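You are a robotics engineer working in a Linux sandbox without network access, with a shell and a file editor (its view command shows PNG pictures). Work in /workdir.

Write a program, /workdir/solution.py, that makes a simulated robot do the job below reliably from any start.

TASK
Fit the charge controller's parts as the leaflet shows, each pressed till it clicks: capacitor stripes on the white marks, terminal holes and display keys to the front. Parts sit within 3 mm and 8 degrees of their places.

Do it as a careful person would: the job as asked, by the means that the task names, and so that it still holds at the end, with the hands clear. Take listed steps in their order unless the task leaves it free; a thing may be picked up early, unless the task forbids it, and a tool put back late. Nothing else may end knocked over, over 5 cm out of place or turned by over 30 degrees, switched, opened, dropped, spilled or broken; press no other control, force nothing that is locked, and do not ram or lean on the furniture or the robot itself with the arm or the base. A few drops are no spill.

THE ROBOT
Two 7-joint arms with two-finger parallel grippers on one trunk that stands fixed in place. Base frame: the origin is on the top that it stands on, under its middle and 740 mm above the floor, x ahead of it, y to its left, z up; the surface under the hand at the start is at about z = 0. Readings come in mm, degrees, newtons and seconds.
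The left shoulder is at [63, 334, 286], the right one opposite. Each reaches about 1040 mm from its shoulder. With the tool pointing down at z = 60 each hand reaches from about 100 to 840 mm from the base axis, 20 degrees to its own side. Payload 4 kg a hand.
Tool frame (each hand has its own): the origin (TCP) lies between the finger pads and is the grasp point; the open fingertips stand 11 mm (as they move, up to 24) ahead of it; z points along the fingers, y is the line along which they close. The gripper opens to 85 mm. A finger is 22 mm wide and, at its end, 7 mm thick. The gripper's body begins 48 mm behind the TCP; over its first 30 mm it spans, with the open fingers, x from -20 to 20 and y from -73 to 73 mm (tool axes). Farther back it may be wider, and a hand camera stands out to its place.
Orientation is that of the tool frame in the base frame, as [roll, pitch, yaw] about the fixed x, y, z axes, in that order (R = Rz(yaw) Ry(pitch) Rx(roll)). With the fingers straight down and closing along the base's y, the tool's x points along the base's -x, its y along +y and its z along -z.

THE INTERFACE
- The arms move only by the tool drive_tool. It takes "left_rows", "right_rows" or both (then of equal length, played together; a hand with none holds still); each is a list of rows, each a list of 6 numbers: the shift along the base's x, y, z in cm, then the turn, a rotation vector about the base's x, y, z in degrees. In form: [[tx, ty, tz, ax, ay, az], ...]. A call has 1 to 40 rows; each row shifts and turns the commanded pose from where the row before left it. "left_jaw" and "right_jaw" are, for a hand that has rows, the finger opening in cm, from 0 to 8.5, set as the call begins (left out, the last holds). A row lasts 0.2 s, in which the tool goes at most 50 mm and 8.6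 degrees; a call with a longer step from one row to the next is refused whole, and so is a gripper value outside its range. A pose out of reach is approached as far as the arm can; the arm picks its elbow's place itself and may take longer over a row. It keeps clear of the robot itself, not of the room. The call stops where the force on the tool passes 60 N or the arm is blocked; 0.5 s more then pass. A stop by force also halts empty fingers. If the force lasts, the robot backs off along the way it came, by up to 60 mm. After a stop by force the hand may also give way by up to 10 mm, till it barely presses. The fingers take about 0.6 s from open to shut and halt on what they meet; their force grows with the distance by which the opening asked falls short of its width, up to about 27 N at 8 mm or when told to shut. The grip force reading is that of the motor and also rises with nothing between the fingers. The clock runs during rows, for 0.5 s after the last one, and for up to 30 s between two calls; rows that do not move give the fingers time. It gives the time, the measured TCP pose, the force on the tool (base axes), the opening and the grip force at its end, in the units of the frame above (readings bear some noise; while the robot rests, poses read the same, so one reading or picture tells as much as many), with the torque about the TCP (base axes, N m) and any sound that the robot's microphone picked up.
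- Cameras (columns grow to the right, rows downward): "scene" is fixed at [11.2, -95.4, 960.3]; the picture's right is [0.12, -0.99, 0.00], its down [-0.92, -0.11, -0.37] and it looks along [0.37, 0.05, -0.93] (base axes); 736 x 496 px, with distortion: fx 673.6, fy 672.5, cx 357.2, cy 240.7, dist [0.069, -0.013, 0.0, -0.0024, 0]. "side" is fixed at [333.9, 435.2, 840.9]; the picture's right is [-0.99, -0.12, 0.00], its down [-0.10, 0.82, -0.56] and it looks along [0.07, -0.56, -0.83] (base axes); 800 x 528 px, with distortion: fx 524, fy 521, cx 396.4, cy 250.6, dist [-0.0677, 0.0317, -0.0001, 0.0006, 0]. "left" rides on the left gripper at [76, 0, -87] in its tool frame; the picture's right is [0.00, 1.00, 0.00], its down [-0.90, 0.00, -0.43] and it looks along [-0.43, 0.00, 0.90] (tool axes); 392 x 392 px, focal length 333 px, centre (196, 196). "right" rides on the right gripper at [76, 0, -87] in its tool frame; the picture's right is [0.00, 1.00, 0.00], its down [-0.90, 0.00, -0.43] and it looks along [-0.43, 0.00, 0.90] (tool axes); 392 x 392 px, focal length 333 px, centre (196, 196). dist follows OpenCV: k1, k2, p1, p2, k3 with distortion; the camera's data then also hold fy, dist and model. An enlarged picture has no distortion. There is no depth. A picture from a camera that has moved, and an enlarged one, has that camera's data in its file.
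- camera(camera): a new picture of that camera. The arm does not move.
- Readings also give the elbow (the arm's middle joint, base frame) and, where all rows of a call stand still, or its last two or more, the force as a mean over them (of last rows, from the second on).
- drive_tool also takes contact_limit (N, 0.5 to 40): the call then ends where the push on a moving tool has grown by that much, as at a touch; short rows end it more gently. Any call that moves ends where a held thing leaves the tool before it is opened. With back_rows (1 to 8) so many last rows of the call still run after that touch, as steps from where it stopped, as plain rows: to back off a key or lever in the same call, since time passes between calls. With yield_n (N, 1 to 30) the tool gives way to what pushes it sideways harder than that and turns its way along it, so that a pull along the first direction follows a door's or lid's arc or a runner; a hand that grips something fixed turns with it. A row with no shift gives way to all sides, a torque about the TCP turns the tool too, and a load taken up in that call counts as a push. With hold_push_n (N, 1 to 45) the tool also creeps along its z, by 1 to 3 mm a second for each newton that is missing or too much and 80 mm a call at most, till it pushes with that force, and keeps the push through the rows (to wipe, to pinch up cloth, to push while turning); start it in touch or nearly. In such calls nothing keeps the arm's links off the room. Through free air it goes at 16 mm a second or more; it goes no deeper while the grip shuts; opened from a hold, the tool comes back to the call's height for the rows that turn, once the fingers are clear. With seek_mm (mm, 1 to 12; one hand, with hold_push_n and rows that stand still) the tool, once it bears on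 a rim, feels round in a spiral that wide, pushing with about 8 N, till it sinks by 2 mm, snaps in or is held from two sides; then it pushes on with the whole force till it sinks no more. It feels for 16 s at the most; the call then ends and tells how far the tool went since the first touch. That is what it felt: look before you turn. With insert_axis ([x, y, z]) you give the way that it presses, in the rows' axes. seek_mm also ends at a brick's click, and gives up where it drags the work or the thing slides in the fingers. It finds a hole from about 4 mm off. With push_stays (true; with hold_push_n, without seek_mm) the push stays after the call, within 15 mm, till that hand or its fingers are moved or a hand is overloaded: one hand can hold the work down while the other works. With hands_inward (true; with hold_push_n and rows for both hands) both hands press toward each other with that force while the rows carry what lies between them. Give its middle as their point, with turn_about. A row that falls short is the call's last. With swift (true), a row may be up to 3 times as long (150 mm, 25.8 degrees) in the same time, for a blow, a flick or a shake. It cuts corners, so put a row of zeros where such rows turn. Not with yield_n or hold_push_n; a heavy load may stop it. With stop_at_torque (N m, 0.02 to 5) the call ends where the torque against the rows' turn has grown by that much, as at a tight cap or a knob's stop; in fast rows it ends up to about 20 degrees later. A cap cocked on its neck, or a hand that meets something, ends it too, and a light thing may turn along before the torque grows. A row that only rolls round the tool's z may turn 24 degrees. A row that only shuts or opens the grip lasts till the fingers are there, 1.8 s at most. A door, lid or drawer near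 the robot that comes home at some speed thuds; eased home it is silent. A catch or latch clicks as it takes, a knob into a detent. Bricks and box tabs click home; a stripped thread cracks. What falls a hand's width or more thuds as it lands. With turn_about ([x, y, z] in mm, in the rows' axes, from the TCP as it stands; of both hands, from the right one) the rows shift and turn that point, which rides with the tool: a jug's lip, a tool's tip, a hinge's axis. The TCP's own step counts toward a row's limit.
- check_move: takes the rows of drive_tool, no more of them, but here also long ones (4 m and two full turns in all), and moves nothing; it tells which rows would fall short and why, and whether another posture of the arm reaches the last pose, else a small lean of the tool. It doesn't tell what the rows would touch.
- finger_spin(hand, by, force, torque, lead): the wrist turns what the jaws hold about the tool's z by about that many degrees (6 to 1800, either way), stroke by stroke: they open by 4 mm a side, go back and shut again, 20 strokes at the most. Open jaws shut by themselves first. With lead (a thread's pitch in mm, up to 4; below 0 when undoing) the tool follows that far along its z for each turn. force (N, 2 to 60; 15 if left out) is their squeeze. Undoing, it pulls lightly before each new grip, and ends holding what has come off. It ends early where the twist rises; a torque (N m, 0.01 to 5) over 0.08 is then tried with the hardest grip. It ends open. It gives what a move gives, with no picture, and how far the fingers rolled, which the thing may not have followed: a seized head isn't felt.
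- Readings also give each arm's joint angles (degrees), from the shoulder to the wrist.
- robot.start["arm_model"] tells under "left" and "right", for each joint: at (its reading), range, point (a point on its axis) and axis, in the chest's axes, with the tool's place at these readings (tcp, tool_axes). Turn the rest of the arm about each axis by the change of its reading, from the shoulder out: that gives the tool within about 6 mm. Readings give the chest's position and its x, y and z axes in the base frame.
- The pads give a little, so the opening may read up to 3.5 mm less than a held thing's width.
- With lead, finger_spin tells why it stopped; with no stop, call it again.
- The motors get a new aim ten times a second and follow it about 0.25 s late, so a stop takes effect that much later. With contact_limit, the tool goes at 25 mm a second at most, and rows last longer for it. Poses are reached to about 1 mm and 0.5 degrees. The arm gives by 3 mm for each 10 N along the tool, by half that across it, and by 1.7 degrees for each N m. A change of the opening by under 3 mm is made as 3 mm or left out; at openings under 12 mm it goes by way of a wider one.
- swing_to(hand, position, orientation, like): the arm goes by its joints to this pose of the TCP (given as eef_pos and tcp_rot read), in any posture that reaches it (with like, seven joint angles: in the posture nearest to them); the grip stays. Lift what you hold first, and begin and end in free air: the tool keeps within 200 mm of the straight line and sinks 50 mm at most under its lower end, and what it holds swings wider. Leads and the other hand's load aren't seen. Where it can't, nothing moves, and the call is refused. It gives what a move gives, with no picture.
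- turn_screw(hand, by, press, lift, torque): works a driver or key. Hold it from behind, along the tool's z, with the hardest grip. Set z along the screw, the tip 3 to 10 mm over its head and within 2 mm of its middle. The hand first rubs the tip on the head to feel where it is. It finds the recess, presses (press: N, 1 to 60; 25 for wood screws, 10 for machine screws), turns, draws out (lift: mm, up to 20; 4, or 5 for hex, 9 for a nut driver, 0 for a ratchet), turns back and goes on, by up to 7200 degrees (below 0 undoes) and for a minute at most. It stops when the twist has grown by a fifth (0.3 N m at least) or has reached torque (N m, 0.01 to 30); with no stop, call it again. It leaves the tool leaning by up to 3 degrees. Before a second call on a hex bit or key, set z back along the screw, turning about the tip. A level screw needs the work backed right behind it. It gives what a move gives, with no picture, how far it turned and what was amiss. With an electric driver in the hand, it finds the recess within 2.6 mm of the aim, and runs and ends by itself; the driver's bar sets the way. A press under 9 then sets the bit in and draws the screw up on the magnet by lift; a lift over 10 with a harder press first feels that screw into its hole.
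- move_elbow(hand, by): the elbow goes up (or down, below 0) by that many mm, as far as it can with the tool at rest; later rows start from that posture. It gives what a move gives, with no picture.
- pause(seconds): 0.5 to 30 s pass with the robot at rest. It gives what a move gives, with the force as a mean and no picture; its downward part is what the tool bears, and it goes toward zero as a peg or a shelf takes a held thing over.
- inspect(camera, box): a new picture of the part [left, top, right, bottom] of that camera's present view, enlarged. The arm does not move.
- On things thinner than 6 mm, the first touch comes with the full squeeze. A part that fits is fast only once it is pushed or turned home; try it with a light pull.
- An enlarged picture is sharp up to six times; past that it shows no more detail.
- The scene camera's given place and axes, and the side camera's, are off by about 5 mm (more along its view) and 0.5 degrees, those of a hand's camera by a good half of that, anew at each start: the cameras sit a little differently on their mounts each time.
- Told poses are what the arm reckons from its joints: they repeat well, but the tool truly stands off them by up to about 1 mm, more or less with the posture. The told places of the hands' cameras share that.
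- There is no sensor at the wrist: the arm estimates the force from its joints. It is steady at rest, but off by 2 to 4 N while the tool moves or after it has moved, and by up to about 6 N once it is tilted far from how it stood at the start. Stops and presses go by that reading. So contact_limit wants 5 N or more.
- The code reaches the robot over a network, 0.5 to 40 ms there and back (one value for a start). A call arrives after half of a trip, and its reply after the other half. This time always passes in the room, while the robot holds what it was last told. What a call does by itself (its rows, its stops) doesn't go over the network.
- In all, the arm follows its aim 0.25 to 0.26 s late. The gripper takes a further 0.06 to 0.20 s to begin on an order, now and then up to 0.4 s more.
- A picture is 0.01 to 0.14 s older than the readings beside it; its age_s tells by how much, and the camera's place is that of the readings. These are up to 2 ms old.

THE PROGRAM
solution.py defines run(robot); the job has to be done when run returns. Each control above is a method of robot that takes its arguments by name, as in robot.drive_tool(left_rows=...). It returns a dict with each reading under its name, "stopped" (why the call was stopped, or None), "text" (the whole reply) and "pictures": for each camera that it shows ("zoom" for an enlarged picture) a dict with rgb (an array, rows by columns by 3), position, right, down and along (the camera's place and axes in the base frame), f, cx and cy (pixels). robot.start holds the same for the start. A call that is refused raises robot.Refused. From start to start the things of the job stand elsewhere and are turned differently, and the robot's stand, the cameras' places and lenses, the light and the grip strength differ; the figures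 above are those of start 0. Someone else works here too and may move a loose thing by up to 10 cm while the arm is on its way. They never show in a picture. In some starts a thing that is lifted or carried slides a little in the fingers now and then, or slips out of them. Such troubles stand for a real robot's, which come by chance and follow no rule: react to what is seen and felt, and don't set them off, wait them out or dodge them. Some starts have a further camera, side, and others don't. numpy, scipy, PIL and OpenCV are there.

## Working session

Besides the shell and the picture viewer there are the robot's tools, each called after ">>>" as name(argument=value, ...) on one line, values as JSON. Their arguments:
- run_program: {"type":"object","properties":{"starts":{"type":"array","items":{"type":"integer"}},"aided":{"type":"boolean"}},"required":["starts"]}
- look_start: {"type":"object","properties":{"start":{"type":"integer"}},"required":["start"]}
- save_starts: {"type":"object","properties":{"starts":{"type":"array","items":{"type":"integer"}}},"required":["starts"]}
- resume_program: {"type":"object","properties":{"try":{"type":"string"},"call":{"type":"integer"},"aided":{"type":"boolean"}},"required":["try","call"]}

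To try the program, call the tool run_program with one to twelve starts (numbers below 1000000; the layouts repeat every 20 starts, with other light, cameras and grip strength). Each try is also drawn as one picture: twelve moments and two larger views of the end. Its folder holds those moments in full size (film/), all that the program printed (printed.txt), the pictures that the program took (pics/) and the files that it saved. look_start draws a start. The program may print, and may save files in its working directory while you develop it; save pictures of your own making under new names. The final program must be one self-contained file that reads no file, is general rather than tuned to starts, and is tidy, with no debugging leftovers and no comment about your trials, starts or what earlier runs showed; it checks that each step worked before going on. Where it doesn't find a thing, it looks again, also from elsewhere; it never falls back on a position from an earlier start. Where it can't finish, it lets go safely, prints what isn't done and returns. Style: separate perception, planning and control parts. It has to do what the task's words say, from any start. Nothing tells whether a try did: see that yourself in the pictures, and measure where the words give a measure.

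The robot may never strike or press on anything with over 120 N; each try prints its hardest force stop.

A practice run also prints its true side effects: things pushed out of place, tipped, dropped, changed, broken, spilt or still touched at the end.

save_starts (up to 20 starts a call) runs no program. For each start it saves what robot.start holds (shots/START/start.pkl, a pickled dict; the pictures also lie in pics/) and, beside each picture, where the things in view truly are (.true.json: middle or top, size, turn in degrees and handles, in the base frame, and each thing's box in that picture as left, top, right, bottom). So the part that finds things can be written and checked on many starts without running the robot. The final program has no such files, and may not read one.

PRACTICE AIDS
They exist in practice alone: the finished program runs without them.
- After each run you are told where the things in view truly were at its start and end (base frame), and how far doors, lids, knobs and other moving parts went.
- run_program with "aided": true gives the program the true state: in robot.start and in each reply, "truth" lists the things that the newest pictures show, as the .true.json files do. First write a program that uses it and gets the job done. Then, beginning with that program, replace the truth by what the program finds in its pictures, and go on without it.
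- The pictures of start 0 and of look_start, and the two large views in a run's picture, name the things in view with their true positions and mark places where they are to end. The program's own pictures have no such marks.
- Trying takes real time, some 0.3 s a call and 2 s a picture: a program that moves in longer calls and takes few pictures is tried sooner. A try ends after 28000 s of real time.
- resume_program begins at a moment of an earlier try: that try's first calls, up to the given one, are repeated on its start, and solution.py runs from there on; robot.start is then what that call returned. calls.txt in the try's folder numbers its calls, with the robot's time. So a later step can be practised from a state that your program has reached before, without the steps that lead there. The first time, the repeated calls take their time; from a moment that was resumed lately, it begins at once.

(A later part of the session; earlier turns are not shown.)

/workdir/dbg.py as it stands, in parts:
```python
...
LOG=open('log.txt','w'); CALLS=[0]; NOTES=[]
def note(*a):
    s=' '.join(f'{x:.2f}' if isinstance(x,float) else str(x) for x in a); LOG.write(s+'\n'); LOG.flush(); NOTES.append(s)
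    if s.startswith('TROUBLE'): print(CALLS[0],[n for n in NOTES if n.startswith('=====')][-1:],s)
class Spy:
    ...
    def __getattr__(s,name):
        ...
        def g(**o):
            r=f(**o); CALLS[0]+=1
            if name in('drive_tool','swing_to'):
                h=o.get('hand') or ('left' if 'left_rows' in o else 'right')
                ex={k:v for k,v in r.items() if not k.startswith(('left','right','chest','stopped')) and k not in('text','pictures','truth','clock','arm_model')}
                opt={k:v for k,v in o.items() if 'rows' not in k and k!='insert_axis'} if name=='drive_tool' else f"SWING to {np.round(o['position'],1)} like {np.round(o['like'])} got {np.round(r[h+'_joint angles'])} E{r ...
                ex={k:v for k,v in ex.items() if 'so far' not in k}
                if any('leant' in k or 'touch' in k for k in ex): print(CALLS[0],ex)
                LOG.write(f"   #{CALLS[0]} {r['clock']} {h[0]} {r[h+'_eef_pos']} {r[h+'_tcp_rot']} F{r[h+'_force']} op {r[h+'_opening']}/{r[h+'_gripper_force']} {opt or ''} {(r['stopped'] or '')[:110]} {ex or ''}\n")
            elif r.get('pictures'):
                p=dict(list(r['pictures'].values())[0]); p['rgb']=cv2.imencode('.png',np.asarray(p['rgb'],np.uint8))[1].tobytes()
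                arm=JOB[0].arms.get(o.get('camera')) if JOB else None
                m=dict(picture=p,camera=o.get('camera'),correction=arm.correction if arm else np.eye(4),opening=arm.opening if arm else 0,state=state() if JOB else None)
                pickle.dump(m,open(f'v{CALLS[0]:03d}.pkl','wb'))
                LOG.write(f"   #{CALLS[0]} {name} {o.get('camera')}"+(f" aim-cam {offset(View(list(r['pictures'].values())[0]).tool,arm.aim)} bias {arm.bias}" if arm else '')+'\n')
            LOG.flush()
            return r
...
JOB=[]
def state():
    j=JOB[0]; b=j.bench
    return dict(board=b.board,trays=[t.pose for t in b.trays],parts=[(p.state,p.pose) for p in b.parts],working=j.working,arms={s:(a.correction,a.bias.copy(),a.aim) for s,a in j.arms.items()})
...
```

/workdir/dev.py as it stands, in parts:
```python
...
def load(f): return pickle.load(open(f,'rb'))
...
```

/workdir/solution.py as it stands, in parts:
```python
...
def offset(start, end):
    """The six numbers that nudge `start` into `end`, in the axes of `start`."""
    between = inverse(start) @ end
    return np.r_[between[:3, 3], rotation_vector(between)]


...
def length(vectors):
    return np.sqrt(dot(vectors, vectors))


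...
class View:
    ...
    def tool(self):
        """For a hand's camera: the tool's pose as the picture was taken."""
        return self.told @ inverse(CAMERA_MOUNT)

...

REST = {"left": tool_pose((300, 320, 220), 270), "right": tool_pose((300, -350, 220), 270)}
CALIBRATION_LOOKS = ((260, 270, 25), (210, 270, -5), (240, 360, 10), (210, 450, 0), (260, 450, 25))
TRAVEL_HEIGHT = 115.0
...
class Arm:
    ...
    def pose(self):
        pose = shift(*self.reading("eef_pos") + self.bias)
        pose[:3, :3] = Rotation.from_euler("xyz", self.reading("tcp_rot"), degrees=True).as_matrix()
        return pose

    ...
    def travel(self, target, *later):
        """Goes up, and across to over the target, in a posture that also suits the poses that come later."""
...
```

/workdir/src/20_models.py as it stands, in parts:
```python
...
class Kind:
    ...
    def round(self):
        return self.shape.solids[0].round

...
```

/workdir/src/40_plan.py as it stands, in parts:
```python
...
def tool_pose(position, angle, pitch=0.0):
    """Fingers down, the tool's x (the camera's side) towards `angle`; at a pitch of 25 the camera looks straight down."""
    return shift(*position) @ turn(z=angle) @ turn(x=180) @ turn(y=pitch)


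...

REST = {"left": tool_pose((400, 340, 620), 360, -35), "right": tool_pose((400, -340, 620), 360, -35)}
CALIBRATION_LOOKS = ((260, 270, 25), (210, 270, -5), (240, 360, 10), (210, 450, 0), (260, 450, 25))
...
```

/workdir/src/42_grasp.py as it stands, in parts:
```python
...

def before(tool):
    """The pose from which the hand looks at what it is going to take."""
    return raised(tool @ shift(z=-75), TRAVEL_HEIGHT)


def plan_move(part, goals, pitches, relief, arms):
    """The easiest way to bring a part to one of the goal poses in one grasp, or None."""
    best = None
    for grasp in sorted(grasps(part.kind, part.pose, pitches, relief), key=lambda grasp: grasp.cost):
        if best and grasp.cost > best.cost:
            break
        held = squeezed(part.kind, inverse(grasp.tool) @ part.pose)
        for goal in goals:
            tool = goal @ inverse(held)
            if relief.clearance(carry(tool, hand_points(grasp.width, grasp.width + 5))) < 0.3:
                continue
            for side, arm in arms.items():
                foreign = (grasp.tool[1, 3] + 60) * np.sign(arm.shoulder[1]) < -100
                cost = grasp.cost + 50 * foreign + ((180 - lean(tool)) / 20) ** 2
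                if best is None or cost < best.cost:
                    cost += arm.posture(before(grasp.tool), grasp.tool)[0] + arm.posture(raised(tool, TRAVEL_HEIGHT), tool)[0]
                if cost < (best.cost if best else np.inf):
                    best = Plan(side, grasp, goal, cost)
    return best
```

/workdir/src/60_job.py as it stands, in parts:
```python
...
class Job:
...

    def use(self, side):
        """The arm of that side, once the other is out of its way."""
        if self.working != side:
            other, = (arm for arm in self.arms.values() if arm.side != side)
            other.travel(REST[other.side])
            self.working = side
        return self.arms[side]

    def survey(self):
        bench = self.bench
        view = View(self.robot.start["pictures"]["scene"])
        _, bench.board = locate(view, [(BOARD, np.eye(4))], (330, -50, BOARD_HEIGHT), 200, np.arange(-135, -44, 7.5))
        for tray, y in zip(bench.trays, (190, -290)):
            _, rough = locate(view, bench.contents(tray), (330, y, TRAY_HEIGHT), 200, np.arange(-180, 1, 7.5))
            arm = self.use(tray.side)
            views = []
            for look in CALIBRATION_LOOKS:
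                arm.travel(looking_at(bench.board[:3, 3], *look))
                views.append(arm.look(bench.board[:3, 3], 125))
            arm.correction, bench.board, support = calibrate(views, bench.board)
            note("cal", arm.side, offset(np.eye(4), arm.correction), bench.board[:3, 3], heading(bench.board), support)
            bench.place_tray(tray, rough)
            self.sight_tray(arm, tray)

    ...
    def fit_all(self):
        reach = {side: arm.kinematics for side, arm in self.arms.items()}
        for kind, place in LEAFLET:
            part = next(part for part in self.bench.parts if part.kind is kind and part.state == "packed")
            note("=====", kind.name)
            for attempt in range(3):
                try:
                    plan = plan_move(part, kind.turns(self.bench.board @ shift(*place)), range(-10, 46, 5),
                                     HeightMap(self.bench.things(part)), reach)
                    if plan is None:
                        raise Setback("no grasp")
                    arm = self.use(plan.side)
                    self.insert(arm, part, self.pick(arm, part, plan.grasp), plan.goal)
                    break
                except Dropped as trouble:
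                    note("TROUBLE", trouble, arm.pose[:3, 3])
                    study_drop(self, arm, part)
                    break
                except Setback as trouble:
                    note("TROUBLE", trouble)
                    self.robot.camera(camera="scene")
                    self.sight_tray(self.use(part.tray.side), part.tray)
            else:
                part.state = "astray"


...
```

View /workdir/start0/pics/000_side.png

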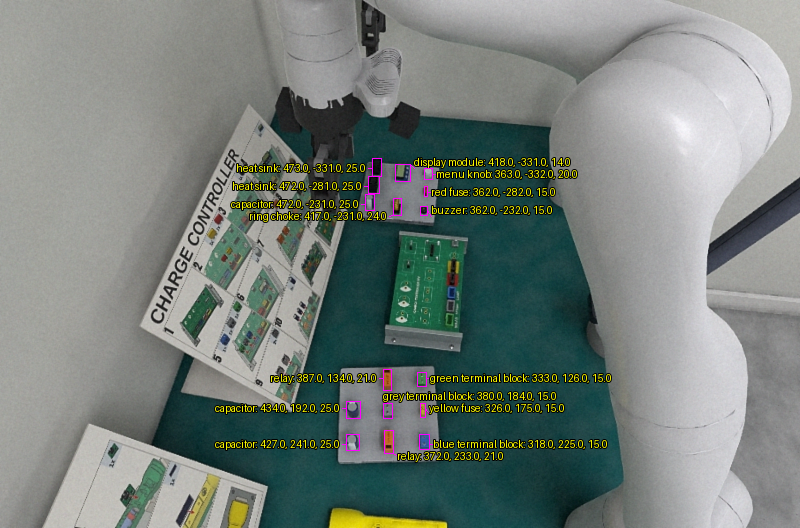

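```bash
cd /workdir && cat > t11.py <<'EOF'
from dev import *
for i in range(20):
    st=load(f'shots/{i}/start.pkl'); p=st['pictures']
    print(i,np.round(p['scene']['position']),np.round(p['side']['position']) if 'side' in p else None,st['chest position'],np.round(st['left_eef_pos']),np.round(st['right_eef_pos']))
EOF
python3 t11.py; python3 t9.py | cut -c1-250 | tail -22
```

```text
0 [ 11. -95. 960.] [334. 435. 841.] [0.1, -0.1, 285.6] [460.  10. 365.] [ 474. -393.  290.]
1 [ -2.   4. 993.] [450. 413. 832.] [-0.1, -0.1, 285.7] [454. -70. 365.] [ 267. -374.  274.]
2 [-28. -56. 982.] [561. 584. 639.] [-0.0, 0.1, 285.8] [454.  74. 365.] [ 495. -454.  283.]
3 [ 177.  -47. 1062.] [-69. 702. 317.] [0.1, 0.1, 285.9] [450.  94. 265.] [ 521. -448.  269.]
4 [ -22.  -16. 1032.] [459. 940. 842.] [0.0, 0.0, 285.9] [459. -17. 365.] [ 420. -466.  328.]
5 [  80.  -80. 1029.] [256. 516. 781.] [-0.0, 0.1, 286.0] [459.  28. 365.] [ 416. -470.  279.]
6 [-18.  26. 980.] [514. 473. 788.] [0.1, -0.0, 285.8] [540.  64. 313.] [ 479. -419.  285.]
7 [  86.  -24. 1037.] [369. 585. 736.] [-0.1, -0.0, 285.8] [460. -15. 365.] [ 429. -450.  337.]
8 [  28.  -12. 1005.] [384. 509. 768.] [0.1, 0.1, 285.8] [460.  -6. 365.] [ 425. -460.  289.]
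9 [  43.   -2. 1043.] [394. 920. 881.] [0.1, -0.1, 285.7] [456.  54. 365.] [ 446. -440.  322.]
10 [ -15. -136. 1002.] [169. 591. 677.] [-0.0, 0.0, 285.9] [460.   8. 366.] [ 426. -460.  312.]
11 [ -54.    2. 1028.] [581. 615. 642.] [0.1, 0.0, 285.6] [460. -13. 365.] [ 546. -454.  256.]
12 [  38.  -70. 1010.] [436. 571. 753.] [-0.1, 0.0, 285.9] [457.  52. 365.] [ 467. -419.  352.]
13 [-30.  61. 940.] [ 474.  585. 1096.] [-0.1, 0.1, 285.9] [454. -70. 365.] [ 274. -369.  292.]
14 [-113.  -92. 1006.] [460. 471. 836.] [-0.0, 0.1, 285.8] [459. -10. 364.] [ 417. -468.  314.]
15 [-21. 107. 958.] [420. 559. 683.] [0.2, -0.0, 285.9] [456. -57. 365.] [ 294. -354.  283.]
16 [ 490. -274.  968.] [-251.  320.  704.] [-0.1, -0.1, 285.8] [456.  61. 364.] [ 409. -358.  315.]
17 [  35. -130. 1064.] [484. 367. 901.] [-0.0, -0.0, 285.8] [458. -38. 365.] [ 424. -462.  342.]
18 [117.  36. 996.] [169. 595. 660.] [0.1, 0.1, 285.8] [457.  52. 365.] [ 423. -420.  274.]
19 [ 101. -114. 1010.] [ -14.  641. 1081.] [0.0, -0.0, 285.9] [543.  -4. 284.] [ 414. -446.  309.]
0 red:450/0>450 yel:279/0>270 buz:450/0>450 dis:360/0>360 gre:459/0>270 gre:279/0>270 blu:279/0>270 men:450/0>450 rel:279/0>270 rel:459/0>270 rin:450/0>450 hea:450/0>450 hea:450/0>450 cap:279/0>270 cap:459/0>270 cap:450/0>450 1.1
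1 red:244/15>450 yel:452/15>270 buz:409/-5>435 dis:334/-10>360 gre:272/-5>450 gre:272/-10>270 blu:452/25>450 men:214/20>240 rel:452/20>450 rel:452/0>270 rin:424/0>450 hea:424/0>450 hea:424/0>450 cap:272/-5>270 cap:452/-5>270 cap:424/0>450 3.4
2 red:287/0>450 yel:251/0>270 buz:287/0>450 dis:377/0>360 gre:431/0>270 gre:251/0>270 blu:251/0>270 men:287/0>450 rel:251/0>270 rel:431/0>270 rin:287/0>450 hea:287/0>450 hea:287/0>450 cap:251/0>270 cap:431/0>270 cap:467/0>450 1.0
3 red:452/0>450 yel:261/0>270 buz:452/0>450 dis:362/0>360 gre:441/-5>270 gre:261/0>270 blu:261/-10>270 men:272/0>450 rel:261/0>270 rel:441/0>270 rin:452/0>450 hea:452/0>450 hea:272/0>450 cap:261/0>270 cap:441/0>270 cap:452/0>450 1.1
4 red:419/-10>450 yel:285/0>270 buz:419/0>450 dis:329/-5>360 gre:465/0>270 gre:285/0>270 blu:285/0>270 men:224/15>255 rel:285/0>270 rel:465/0>270 rin:419/0>450 hea:419/0>450 hea:419/0>450 cap:285/0>270 cap:465/0>270 cap:419/0>450 2.6
5 red:181/15>360 yel:269/-5>270 buz:256/15>255 dis:361/-5>360 gre:449/-5>270 gre:269/0>270 blu:449/15>450 men:166/15>345 rel:269/0>270 rel:449/0>270 rin:451/0>450 hea:451/0>450 hea:271/0>450 cap:269/0>270 cap:449/0>270 cap:451/0>450 3.4
6 red:274/20>450 yel:261/0>270 buz:454/-10>450 dis:364/0>360 gre:441/0>270 gre:261/0>270 blu:261/0>270 men:409/-10>405 rel:261/0>270 rel:441/0>270 rin:454/0>450 hea:454/0>450 hea:274/0>450 cap:261/0>270 cap:441/0>270 cap:454/0>450 2.1
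7 red:416/-10>450 yel:309/0>270 buz:416/0>450 dis:326/-5>360 gre:309/0>450 gre:309/0>270 blu:309/0>270 men:356/-10>390 rel:309/0>270 rel:309/0>450 rin:416/0>450 hea:416/0>450 hea:416/0>450 cap:309/0>270 cap:309/0>450 cap:416/0>450 2.0
8 red:256/20>450 yel:276/0>270 buz:436/-10>450 dis:346/-5>360 gre:456/0>270 gre:276/0>270 blu:276/0>270 men:241/20>255 rel:276/0>270 rel:456/0>270 rin:436/0>450 hea:436/0>450 hea:436/0>450 cap:276/0>270 cap:456/0>270 cap:436/0>450 3.3
9 red:375/-10>360 yel:275/0>270 buz:270/20>255 dis:375/0>360 gre:455/0>270 gre:275/0>270 blu:275/0>270 men:300/-5>465 rel:275/0>270 rel:455/0>270 rin:465/0>450 hea:285/0>450 hea:285/0>450 cap:275/0>270 cap:455/0>270 cap:465/0>450 1.8
10 red:439/-5>450 yel:307/-5>270 buz:439/0>450 dis:349/0>360 gre:307/0>450 gre:307/-5>270 blu:487/15>450 men:424/-5>435 rel:487/15>450 rel:307/0>450 rin:439/0>450 hea:439/0>450 hea:439/0>450 cap:307/-10>270 cap:307/0>450 cap:439/0>450 1.6
11 red:184/15>360 yel:255/0>270 buz:259/15>255 dis:364/-5>360 gre:435/-5>270 gre:255/0>270 blu:255/0>270 men:199/15>195 rel:255/0>270 rel:435/0>270 rin:454/0>450 hea:454/0>450 hea:274/0>450 cap:255/0>270 cap:435/0>270 cap:454/0>450 3.2
12 red:420/0>450 yel:285/0>270 buz:420/0>450 dis:330/0>360 gre:465/0>270 gre:285/0>270 blu:285/0>270 men:420/0>450 rel:285/0>270 rel:465/0>270 rin:420/0>450 hea:420/0>450 hea:420/0>450 cap:285/0>270 cap:465/0>270 cap:420/0>450 0.8
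13 red:231/15>450 yel:277/-5>270 buz:411/-5>450 dis:141/15>180 gre:277/0>450 gre:277/0>270 blu:457/15>450 men:231/25>270 rel:277/-5>270 rel:277/0>450 rin:411/0>450 hea:411/0>450 hea:411/-5>450 cap:277/0>270 cap:457/0>270 cap:411/0>450 3.3
14 red:182/15>360 yel:306/0>270 buz:257/15>255 dis:362/-5>360 gre:306/0>450 gre:306/0>270 blu:306/-10>270 men:197/15>195 rel:306/-10>270 rel:306/0>450 rin:452/0>450 hea:452/0>450 hea:272/0>450 cap:306/0>270 cap:306/0>450 cap:452/0>450 3.4
15 red:180/20>360 yel:301/-5>270 buz:255/25>255 dis:360/-10>360 gre:301/0>450 gre:301/-5>270 blu:481/15>450 men:150/20>330 rel:301/-10>270 rel:301/0>450 rin:270/15>450 hea:450/0>450 hea:270/0>450 cap:301/-5>270 cap:301/0>450 cap:450/0>450 4.0
16 red:447/-10>450 yel:269/-10>270 buz:447/0>450 dis:357/0>360 gre:449/0>270 gre:269/0>270 blu:449/20>450 men:387/-5>390 rel:269/-5>270 rel:449/0>270 rin:447/0>450 hea:447/0>450 hea:447/0>450 cap:269/0>270 cap:449/0>270 cap:447/0>450 1.7
17 red:207/20>360 yel:271/0>270 buzl:297/0>270 dis:387/-5>360 gre:451/0>270 gre:271/0>270 blu:271/0>270 men:177/15>330 rel:271/0>270 rel:451/0>270 rin:297/40>270 hea:297/0>450 hea:297/0>450 cap:271/0>270 cap:451/0>270 cap:477/0>450 3.8
18 red:294/0>450 yel:271/-5>270 buz:294/0>450 dis:384/0>360 gre:451/-5>270 gre:271/0>270 blu:451/15>450 men:294/0>450 rel:271/0>270 rel:451/0>270 rin:294/0>450 hea:294/0>450 hea:294/0>450 cap:271/0>270 cap:451/0>270 cap:474/0>450 1.1
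19 red:424/0>450 yel:290/0>270 buz:424/0>450 dis:334/0>360 gre:290/0>450 gre:290/0>270 blu:290/0>270 men:424/0>450 rel:290/0>270 rel:470/0>270 rin:424/0>450 hea:424/0>450 hea:424/0>450 cap:290/0>270 cap:470/0>270 cap:424/0>450 1.0
```

```bash
cd /workdir && python3 - <<'EOF'
s=open('src/40_plan.py').read()
s=s.replace('''REST = {"left": tool_pose((400, 340, 620), 360, -35), "right": tool_pose((400, -340, 620), 360, -35)}''','''REST = {"left": tool_pose((300, 320, 220), 270), "right": tool_pose((300, -350, 220), 270)}
RAISED = {"left": tool_pose((412, 329, 660), 360, 40), "right": tool_pose((412, -329, 660), 360, 40)}''')
open('src/40_plan.py','w').write(s)
s=open('src/60_job.py').read()
a=s.index('    def use(self'); b=s.index('    def survey')
s=s[:a]+'''    def use(self, side, place=(0, 0, 0)):
        """The arm of that side, once the other is out of its way to that place."""
        arm = self.arms[side]
        other, = (each for each in self.arms.values() if each is not arm)
        aside = (RAISED if is_foreign(arm.kinematics, place) else REST)[other.side]
        if length(offset(other.pose, aside)[:3]) > 10:
            other.travel(aside)
        self.working = side
        return arm

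'''+s[b:]
s=s.replace("arm = self.use(plan.side)","arm = self.use(plan.side, part.pose[:3, 3])")
open('src/60_job.py','w').write(s)
s=open('src/42_grasp.py').read()
s=s.replace('''                foreign = (grasp.tool[1, 3] + 60) * np.sign(arm.shoulder[1]) < -100
                cost = grasp.cost + 50 * foreign +''','''                cost = grasp.cost + 50 * is_foreign(arm, part.pose[:3, 3]) +''')
s=s.replace('''def before(tool):''','''def is_foreign(arm, place):
    """Whether a place lies well on the other arm's side."""
    return (place[1] + 60) * np.sign(arm.shoulder[1]) < -110


def before(tool):''')
open('src/42_grasp.py','w').write(s)
s=open('dbg.py').read()
s=s.replace("""op {r[h+'_opening']}/{r[h+'_gripper_force']} {opt""","""op {r[h+'_opening']}/{r[h+'_gripper_force']} E{r[h+'_elbow'][1]} {opt""")
s=s.replace("""state=state() if JOB else None)""","""state=state() if JOB else None,truth=r.get('truth'),held=HELD[0])""")
s=s.replace("""def note(*a):
""","""HELD=[None]
def note(*a):
    if a[0] in('REF','CUR'): HELD[0]=a[1]; a=a[:1]
""")
s=s.replace("if any('leant' in k or 'touch' in k for k in ex)","if any('leant' in k for k in ex)")
open('dbg.py','w').write(s)
EOF
cat src/*.py dbg.py > solution.py; python3 -c "import solution"
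```

```text
(no output)
```

>>> run_program(starts=[2,3,4,5,6,17], aided=true)

```text
start 2: the program crashed; ended at 8 s after 3 calls; force stops 0; side effects: none; picture: runs/012_start2/film.png
truly, at the start (base frame, mm): red fuse middle [348.0, -311.0, 15.0], turned -73.0 degrees; yellow fuse middle [337.0, 192.0, 15.0], turned -109.0 degrees; buzzer middle [334.0, -263.0, 15.0], turned -73.0 degrees; display module middle [415.0, -343.0, 14.0], turned -73.0 degrees; green terminal block middle [321.0, 145.0, 15.0], turned 71.0 degrees; grey terminal block middle [389.0, 174.0, 15.0], turned -109.0 degrees; blue terminal block middle [353.0, 239.0, 15.0], turned -109.0 degrees; menu knob middle [363.0, -359.0, 20.0], turned -73.0 degrees; relay middle [405.0, 222.0, 21.0], turned -109.0 degrees; relay middle [373.0, 127.0, 21.0], turned 71.0 degrees; ring choke middle [386.0, -247.0, 24.0], turned -73.0 degrees; heat sink middle [453.0, -279.0, 25.0], turned -73.0 degrees; heat sink middle [468.0, -327.0, 25.0], turned -73.0 degrees; capacitor middle [457.0, 204.0, 25.0], turned -109.0 degrees; capacitor middle [441.0, 157.0, 25.0], turned 71.0 degrees; capacitor middle [439.0, -231.0, 25.0], turned -73.0 degrees
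truly, at the end (base frame, mm): red fuse middle [348.0, -311.0, 15.0], turned -73.0 degrees; yellow fuse middle [337.0, 192.0, 15.0], turned -109.0 degrees; buzzer middle [334.0, -263.0, 15.0], turned -73.0 degrees; display module middle [415.0, -343.0, 14.0], turned -73.0 degrees; green terminal block middle [321.0, 145.0, 15.0], turned 71.0 degrees; grey terminal block middle [389.0, 174.0, 15.0], turned -109.0 degrees; blue terminal block middle [353.0, 239.0, 15.0], turned -109.0 degrees; menu knob middle [363.0, -359.0, 20.0], turned -73.0 degrees; relay middle [405.0, 222.0, 21.0], turned -109.0 degrees; relay middle [373.0, 127.0, 21.0], turned 71.0 degrees; ring choke middle [386.0, -247.0, 24.0], turned -73.0 degrees; heat sink middle [453.0, -279.0, 25.0], turned -73.0 degrees; heat sink middle [468.0, -327.0, 25.0], turned -73.0 degrees; capacitor middle [457.0, 204.0, 25.0], turned -109.0 degrees; capacitor middle [441.0, 157.0, 25.0], turned 71.0 degrees; capacitor middle [439.0, -231.0, 25.0], turned -73.0 degrees
Traceback (most recent call last):
  File "solution.py", line 1368, in run
    _run(Spy(robot))
    ~~~~^^^^^^^^^^^^
  File "solution.py", line 1316, in run
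    job.survey()
    ~~~~~~~~~~^^
  File "solution.py", line 1188, in survey
    views.append(arm.look(bench.board[:3, 3], 125))
                 ~~~~~~~~^^^^^^^^^^^^^^^^^^^^^^^^^
  File "solution.py", line 1150, in look
    reply = self.robot.inspect(camera=self.side, box=[left, top, left + 2 * half, top + 2 * half])
  File "solution.py", line 1346, in g
    m=dict(picture=p,camera=o.get('camera'),correction=arm.correction if arm else np.eye(4),opening=arm.opening if arm else 0,state=state() if JOB else None,truth=r.get('truth'),held=HELD[0])
                                                                                                                                    ~~~~~^^
  File "solution.py", line 1355, in state
    return dict(board=b.board,trays=[t.pose for t in b.trays],parts=[(p.state,p.pose) for p in b.parts],working=j.working,arms={s:(a.correction,a.bias.copy(),a.aim) for s,a in j.arms.items()})
                                                                                                                                                              ^^^^^
AttributeError: 'Arm' object has no attribute 'aim'

start 3: the program crashed; ended at 8 s after 3 calls; force stops 0; side effects: none; picture: runs/012_start3/film.png
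truly, at the start (base frame, mm): red fuse middle [373.0, -288.0, 15.0], turned -88.0 degrees; yellow fuse middle [289.0, 224.0, 15.0], turned -99.0 degrees; buzzer middle [371.0, -239.0, 15.0], turned -88.0 degrees; display module middle [430.0, -336.0, 14.0], turned -88.0 degrees; green terminal block middle [282.0, 174.0, 15.0], turned 81.0 degrees; grey terminal block middle [343.0, 216.0, 15.0], turned -99.0 degrees; blue terminal block middle [297.0, 273.0, 15.0], turned -99.0 degrees; menu knob middle [375.0, -338.0, 20.0], turned -88.0 degrees; relay middle [351.0, 265.0, 21.0], turned -99.0 degrees; relay middle [336.0, 166.0, 21.0], turned 81.0 degrees; ring choke middle [426.0, -237.0, 24.0], turned -88.0 degrees; heat sink middle [483.0, -284.0, 25.0], turned -88.0 degrees; heat sink middle [485.0, -334.0, 25.0], turned -88.0 degrees; capacitor middle [405.0, 257.0, 25.0], turned -99.0 degrees; capacitor middle [398.0, 207.0, 25.0], turned 81.0 degrees; capacitor middle [481.0, -234.0, 25.0], turned -88.0 degrees
truly, at the end (base frame, mm): red fuse middle [373.0, -288.0, 15.0], turned -88.0 degrees; yellow fuse middle [289.0, 224.0, 15.0], turned -99.0 degrees; buzzer middle [371.0, -239.0, 15.0], turned -88.0 degrees; display module middle [430.0, -336.0, 14.0], turned -88.0 degrees; green terminal block middle [282.0, 174.0, 15.0], turned 81.0 degrees; grey terminal block middle [343.0, 216.0, 15.0], turned -99.0 degrees; blue terminal block middle [297.0, 273.0, 15.0], turned -99.0 degrees; menu knob middle [375.0, -338.0, 20.0], turned -88.0 degrees; relay middle [351.0, 265.0, 21.0], turned -99.0 degrees; relay middle [336.0, 166.0, 21.0], turned 81.0 degrees; ring choke middle [426.0, -237.0, 24.0], turned -88.0 degrees; heat sink middle [483.0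, -284.0, 25.0], turned -88.0 degrees; heat sink middle [485.0, -334.0, 25.0], turned -88.0 degrees; capacitor middle [405.0, 257.0, 25.0], turned -99.0 degrees; capacitor middle [398.0, 207.0, 25.0], turned 81.0 degrees; capacitor middle [481.0, -234.0, 25.0], turned -88.0 degrees
Traceback (most recent call last):
  File "solution.py", line 1368, in run
    _run(Spy(robot))
    ~~~~^^^^^^^^^^^^
  File "solution.py", line 1316, in run
    job.survey()
    ~~~~~~~~~~^^
  File "solution.py", line 1188, in survey
    views.append(arm.look(bench.board[:3, 3], 125))
                 ~~~~~~~~^^^^^^^^^^^^^^^^^^^^^^^^^
  File "solution.py", line 1150, in look
    reply = self.robot.inspect(camera=self.side, box=[left, top, left + 2 * half, top + 2 * half])
  File "solution.py", line 1346, in g
    m=dict(picture=p,camera=o.get('camera'),correction=arm.correction if arm else np.eye(4),opening=arm.opening if arm else 0,state=state() if JOB else None,truth=r.get('truth'),held=HELD[0])
                                                                                                                                    ~~~~~^^
  File "solution.py", line 1355, in state
    return dict(board=b.board,trays=[t.pose for t in b.trays],parts=[(p.state,p.pose) for p in b.parts],working=j.working,arms={s:(a.correction,a.bias.copy(),a.aim) for s,a in j.arms.items()})
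                                                                                                                                                              ^^^^^
AttributeError: 'Arm' object has no attribute 'aim'

start 4: the program crashed; ended at 8 s after 3 calls; force stops 0; side effects: none; picture: runs/012_start4/film.png
truly, at the start (base frame, mm): red fuse middle [278.0, -289.0, 15.0], turned -121.0 degrees; yellow fuse middle [336.0, 197.0, 15.0], turned -75.0 degrees; buzzer middle [303.0, -246.0, 15.0], turned -121.0 degrees; display module middle [299.0, -360.0, 14.0], turned -121.0 degrees; green terminal block middle [349.0, 149.0, 15.0], turned 105.0 degrees; grey terminal block middle [389.0, 211.0, 15.0], turned -75.0 degrees; blue terminal block middle [323.0, 245.0, 15.0], turned -75.0 degrees; menu knob middle [252.0, -332.0, 20.0], turned -121.0 degrees; relay middle [377.0, 259.0, 21.0], turned -75.0 degrees; relay middle [402.0, 163.0, 21.0], turned 105.0 degrees; ring choke middle [351.0, -274.0, 24.0], turned -121.0 degrees; heat sink middle [372.0, -345.0, 25.0], turned -121.0 degrees; heat sink middle [347.0, -388.0, 25.0], turned -121.0 degrees; capacitor middle [430.0, 273.0, 25.0], turned -75.0 degrees; capacitor middle [442.0, 225.0, 25.0], turned 105.0 degrees; capacitor middle [398.0, -302.0, 25.0], turned -121.0 degrees
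truly, at the end (base frame, mm): red fuse middle [278.0, -289.0, 15.0], turned -121.0 degrees; yellow fuse middle [336.0, 197.0, 15.0], turned -75.0 degrees; buzzer middle [303.0, -246.0, 15.0], turned -121.0 degrees; display module middle [299.0, -360.0, 14.0], turned -121.0 degrees; green terminal block middle [349.0, 149.0, 15.0], turned 105.0 degrees; grey terminal block middle [389.0, 211.0, 15.0], turned -75.0 degrees; blue terminal block middle [323.0, 245.0, 15.0], turned -75.0 degrees; menu knob middle [252.0, -332.0, 20.0], turned -121.0 degrees; relay middle [377.0, 259.0, 21.0], turned -75.0 degrees; relay middle [402.0, 163.0, 21.0], turned 105.0 degrees; ring choke middle [351.0, -274.0, 24.0], turned -121.0 degrees; heat sink middle [372.0, -345.0, 25.0], turned -121.0 degrees; heat sink middle [347.0, -388.0, 25.0], turned -121.0 degrees; capacitor middle [430.0, 273.0, 25.0], turned -75.0 degrees; capacitor middle [442.0, 225.0, 25.0], turned 105.0 degrees; capacitor middle [398.0, -302.0, 25.0], turned -121.0 degrees
Traceback (most recent call last):
  File "solution.py", line 1368, in run
    _run(Spy(robot))
    ~~~~^^^^^^^^^^^^
  File "solution.py", line 1316, in run
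    job.survey()
    ~~~~~~~~~~^^
  File "solution.py", line 1188, in survey
    views.append(arm.look(bench.board[:3, 3], 125))
                 ~~~~~~~~^^^^^^^^^^^^^^^^^^^^^^^^^
  File "solution.py", line 1150, in look
    reply = self.robot.inspect(camera=self.side, box=[left, top, left + 2 * half, top + 2 * half])
  File "solution.py", line 1346, in g
    m=dict(picture=p,camera=o.get('camera'),correction=arm.correction if arm else np.eye(4),opening=arm.opening if arm else 0,state=state() if JOB else None,truth=r.get('truth'),held=HELD[0])
                                                                                                                                    ~~~~~^^
  File "solution.py", line 1355, in state
    return dict(board=b.board,trays=[t.pose for t in b.trays],parts=[(p.state,p.pose) for p in b.parts],working=j.working,arms={s:(a.correction,a.bias.copy(),a.aim) for s,a in j.arms.items()})
                                                                                                                                                              ^^^^^
AttributeError: 'Arm' object has no attribute 'aim'

start 5: the program crashed; ended at 8 s after 3 calls; force stops 0; side effects: none; picture: runs/012_start5/film.png
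truly, at the start (base frame, mm): red fuse middle [241.0, -295.0, 15.0], turned -89.0 degrees; yellow fuse middle [261.0, 199.0, 15.0], turned -91.0 degrees; buzzer middle [240.0, -245.0, 15.0], turned -89.0 degrees; display module middle [296.0, -344.0, 14.0], turned -89.0 degrees; green terminal block middle [260.0, 149.0, 15.0], turned 89.0 degrees; grey terminal block middle [316.0, 198.0, 15.0], turned -91.0 degrees; blue terminal block middle [262.0, 249.0, 15.0], turned -91.0 degrees; menu knob middle [241.0, -345.0, 20.0], turned -89.0 degrees; relay middle [317.0, 248.0, 21.0], turned -91.0 degrees; relay middle [315.0, 148.0, 21.0], turned 89.0 degrees; ring choke middle [295.0, -244.0, 24.0], turned -89.0 degrees; heat sink middle [351.0, -293.0, 25.0], turned -89.0 degrees; heat sink middle [351.0, -343.0, 25.0], turned -89.0 degrees; capacitor middle [372.0, 247.0, 25.0], turned -91.0 degrees; capacitor middle [371.0, 197.0, 25.0], turned 89.0 degrees; capacitor middle [350.0, -243.0, 25.0], turned -89.0 degrees
truly, at the end (base frame, mm): red fuse middle [241.0, -295.0, 15.0], turned -89.0 degrees; yellow fuse middle [261.0, 199.0, 15.0], turned -91.0 degrees; buzzer middle [240.0, -245.0, 15.0], turned -89.0 degrees; display module middle [296.0, -344.0, 14.0], turned -89.0 degrees; green terminal block middle [260.0, 149.0, 15.0], turned 89.0 degrees; grey terminal block middle [316.0, 198.0, 15.0], turned -91.0 degrees; blue terminal block middle [262.0, 249.0, 15.0], turned -91.0 degrees; menu knob middle [241.0, -345.0, 20.0], turned -89.0 degrees; relay middle [317.0, 248.0, 21.0], turned -91.0 degrees; relay middle [315.0, 148.0, 21.0], turned 89.0 degrees; ring choke middle [295.0, -244.0, 24.0], turned -89.0 degrees; heat sink middle [351.0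, -293.0, 25.0], turned -89.0 degrees; heat sink middle [351.0, -343.0, 25.0], turned -89.0 degrees; capacitor middle [372.0, 247.0, 25.0], turned -91.0 degrees; capacitor middle [371.0, 197.0, 25.0], turned 89.0 degrees; capacitor middle [350.0, -243.0, 25.0], turned -89.0 degrees
Traceback (most recent call last):
  File "solution.py", line 1368, in run
    _run(Spy(robot))
    ~~~~^^^^^^^^^^^^
  File "solution.py", line 1316, in run
    job.survey()
    ~~~~~~~~~~^^
  File "solution.py", line 1188, in survey
    views.append(arm.look(bench.board[:3, 3], 125))
                 ~~~~~~~~^^^^^^^^^^^^^^^^^^^^^^^^^
  File "solution.py", line 1150, in look
    reply = self.robot.inspect(camera=self.side, box=[left, top, left + 2 * half, top + 2 * half])
  File "solution.py", line 1346, in g
    m=dict(picture=p,camera=o.get('camera'),correction=arm.correction if arm else np.eye(4),opening=arm.opening if arm else 0,state=state() if JOB else None,truth=r.get('truth'),held=HELD[0])
                                                                                                                                    ~~~~~^^
  File "solution.py", line 1355, in state
    return dict(board=b.board,trays=[t.pose for t in b.trays],parts=[(p.state,p.pose) for p in b.parts],working=j.working,arms={s:(a.correction,a.bias.copy(),a.aim) for s,a in j.arms.items()})
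                                                                                                                                                              ^^^^^
AttributeError: 'Arm' object has no attribute 'aim'

start 6: the program crashed; ended at 9 s after 3 calls; force stops 0; side effects: none; picture: runs/012_start6/film.png
truly, at the start (base frame, mm): red fuse middle [268.0, -286.0, 15.0], turned -86.0 degrees; yellow fuse middle [338.0, 191.0, 15.0], turned -99.0 degrees; buzzer middle [265.0, -236.0, 15.0], turned -86.0 degrees; display module middle [326.0, -333.0, 14.0], turned -86.0 degrees; green terminal block middle [330.0, 141.0, 15.0], turned 81.0 degrees; grey terminal block middle [393.0, 182.0, 15.0], turned -99.0 degrees; blue terminal block middle [346.0, 240.0, 15.0], turned -99.0 degrees; menu knob middle [271.0, -336.0, 20.0], turned -86.0 degrees; relay middle [400.0, 232.0, 21.0], turned -99.0 degrees; relay middle [385.0, 133.0, 21.0], turned 81.0 degrees; ring choke middle [320.0, -233.0, 24.0], turned -86.0 degrees; heat sink middle [378.0, -279.0, 25.0], turned -86.0 degrees; heat sink middle [381.0, -329.0, 25.0], turned -86.0 degrees; capacitor middle [455.0, 223.0, 25.0], turned -99.0 degrees; capacitor middle [447.0, 174.0, 25.0], turned 81.0 degrees; capacitor middle [374.0, -229.0, 25.0], turned -86.0 degrees
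truly, at the end (base frame, mm): red fuse middle [268.0, -286.0, 15.0], turned -86.0 degrees; yellow fuse middle [338.0, 191.0, 15.0], turned -99.0 degrees; buzzer middle [265.0, -236.0, 15.0], turned -86.0 degrees; display module middle [326.0, -333.0, 14.0], turned -86.0 degrees; green terminal block middle [330.0, 141.0, 15.0], turned 81.0 degrees; grey terminal block middle [393.0, 182.0, 15.0], turned -99.0 degrees; blue terminal block middle [346.0, 240.0, 15.0], turned -99.0 degrees; menu knob middle [271.0, -336.0, 20.0], turned -86.0 degrees; relay middle [400.0, 232.0, 21.0], turned -99.0 degrees; relay middle [385.0, 133.0, 21.0], turned 81.0 degrees; ring choke middle [320.0, -233.0, 24.0], turned -86.0 degrees; heat sink middle [378.0, -279.0, 25.0], turned -86.0 degrees; heat sink middle [381.0, -329.0, 25.0], turned -86.0 degrees; capacitor middle [455.0, 223.0, 25.0], turned -99.0 degrees; capacitor middle [447.0, 174.0, 25.0], turned 81.0 degrees; capacitor middle [374.0, -229.0, 25.0], turned -86.0 degrees
Traceback (most recent call last):
  File "solution.py", line 1368, in run
    _run(Spy(robot))
    ~~~~^^^^^^^^^^^^
  File "solution.py", line 1316, in run
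    job.survey()
    ~~~~~~~~~~^^
  File "solution.py", line 1188, in survey
    views.append(arm.look(bench.board[:3, 3], 125))
                 ~~~~~~~~^^^^^^^^^^^^^^^^^^^^^^^^^
  File "solution.py", line 1150, in look
    reply = self.robot.inspect(camera=self.side, box=[left, top, left + 2 * half, top + 2 * half])
  File "solution.py", line 1346, in g
    m=dict(picture=p,camera=o.get('camera'),correction=arm.correction if arm else np.eye(4),opening=arm.opening if arm else 0,state=state() if JOB else None,truth=r.get('truth'),held=HELD[0])
                                                                                                                                    ~~~~~^^
  File "solution.py", line 1355, in state
    return dict(board=b.board,trays=[t.pose for t in b.trays],parts=[(p.state,p.pose) for p in b.parts],working=j.working,arms={s:(a.correction,a.bias.copy(),a.aim) for s,a in j.arms.items()})
                                                                                                                                                              ^^^^^
AttributeError: 'Arm' object has no attribute 'aim'

start 17: the program crashed; ended at 9 s after 3 calls; force stops 0; side effects: none; picture: runs/012_start17/film.png
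truly, at the start (base frame, mm): red fuse middle [213.0, -333.0, 15.0], turned -63.0 degrees; yellow fuse middle [364.0, 172.0, 15.0], turned -89.0 degrees; buzzer middle [190.0, -288.0, 15.0], turned -63.0 degrees; display module middle [285.0, -352.0, 14.0], turned -63.0 degrees; green terminal block middle [365.0, 122.0, 15.0], turned 91.0 degrees; grey terminal block middle [419.0, 173.0, 15.0], turned -89.0 degrees; blue terminal block middle [362.0, 222.0, 15.0], turned -89.0 degrees; menu knob middle [236.0, -377.0, 20.0], turned -63.0 degrees; relay middle [417.0, 223.0, 21.0], turned -89.0 degrees; relay middle [420.0, 123.0, 21.0], turned 91.0 degrees; ring choke middle [239.0, -263.0, 24.0], turned -63.0 degrees; heat sink middle [311.0, -282.0, 25.0], turned -63.0 degrees; heat sink middle [334.0, -326.0, 25.0], turned -63.0 degrees; capacitor middle [472.0, 224.0, 25.0], turned -89.0 degrees; capacitor middle [474.0, 174.0, 25.0], turned 91.0 degrees; capacitor middle [288.0, -238.0, 25.0], turned -63.0 degrees
truly, at the end (base frame, mm): red fuse middle [213.0, -333.0, 15.0], turned -63.0 degrees; yellow fuse middle [364.0, 172.0, 15.0], turned -89.0 degrees; buzzer middle [190.0, -288.0, 15.0], turned -63.0 degrees; display module middle [285.0, -352.0, 14.0], turned -63.0 degrees; green terminal block middle [365.0, 122.0, 15.0], turned 91.0 degrees; grey terminal block middle [419.0, 173.0, 15.0], turned -89.0 degrees; blue terminal block middle [362.0, 222.0, 15.0], turned -89.0 degrees; menu knob middle [236.0, -377.0, 20.0], turned -63.0 degrees; relay middle [417.0, 223.0, 21.0], turned -89.0 degrees; relay middle [420.0, 123.0, 21.0], turned 91.0 degrees; ring choke middle [239.0, -263.0, 24.0], turned -63.0 degrees; heat sink middle [311.0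, -282.0, 25.0], turned -63.0 degrees; heat sink middle [334.0, -326.0, 25.0], turned -63.0 degrees; capacitor middle [472.0, 224.0, 25.0], turned -89.0 degrees; capacitor middle [474.0, 174.0, 25.0], turned 91.0 degrees; capacitor middle [288.0, -238.0, 25.0], turned -63.0 degrees
Traceback (most recent call last):
  File "solution.py", line 1368, in run
    _run(Spy(robot))
    ~~~~^^^^^^^^^^^^
  File "solution.py", line 1316, in run
    job.survey()
    ~~~~~~~~~~^^
  File "solution.py", line 1188, in survey
    views.append(arm.look(bench.board[:3, 3], 125))
                 ~~~~~~~~^^^^^^^^^^^^^^^^^^^^^^^^^
  File "solution.py", line 1150, in look
    reply = self.robot.inspect(camera=self.side, box=[left, top, left + 2 * half, top + 2 * half])
  File "solution.py", line 1346, in g
    m=dict(picture=p,camera=o.get('camera'),correction=arm.correction if arm else np.eye(4),opening=arm.opening if arm else 0,state=state() if JOB else None,truth=r.get('truth'),held=HELD[0])
                                                                                                                                    ~~~~~^^
  File "solution.py", line 1355, in state
    return dict(board=b.board,trays=[t.pose for t in b.trays],parts=[(p.state,p.pose) for p in b.parts],working=j.working,arms={s:(a.correction,a.bias.copy(),a.aim) for s,a in j.arms.items()})
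                                                                                                                                                              ^^^^^
AttributeError: 'Arm' object has no attribute 'aim'
```

```bash
cd /workdir && sed -i 's/a.bias.copy(),a.aim)/a.bias.copy(),a.pose)/; s/offset(View(list(r\[.pictures.\].values())\[0\]).tool,arm.aim)/offset(View(list(r["pictures"].values())[0]).tool,arm.pose)/' dbg.py && grep -n "aim" dbg.py src/*.py | cut -c1-260; cat src/*.py dbg.py > solution.py; python3 -c "import solution"; rm -rf runs/012_*; python3 --version; python3 -m pyflakes --version
```

```text
dbg.py:29:                LOG.write(f"   #{CALLS[0]} {name} {o.get('camera')}"+(f" aim-cam {offset(View(list(r["pictures"].values())[0]).tool,arm.pose)} bias {arm.bias}" if arm else '')+'\n')
Python 3.13.15
python3.13: No module named pyflakes
```

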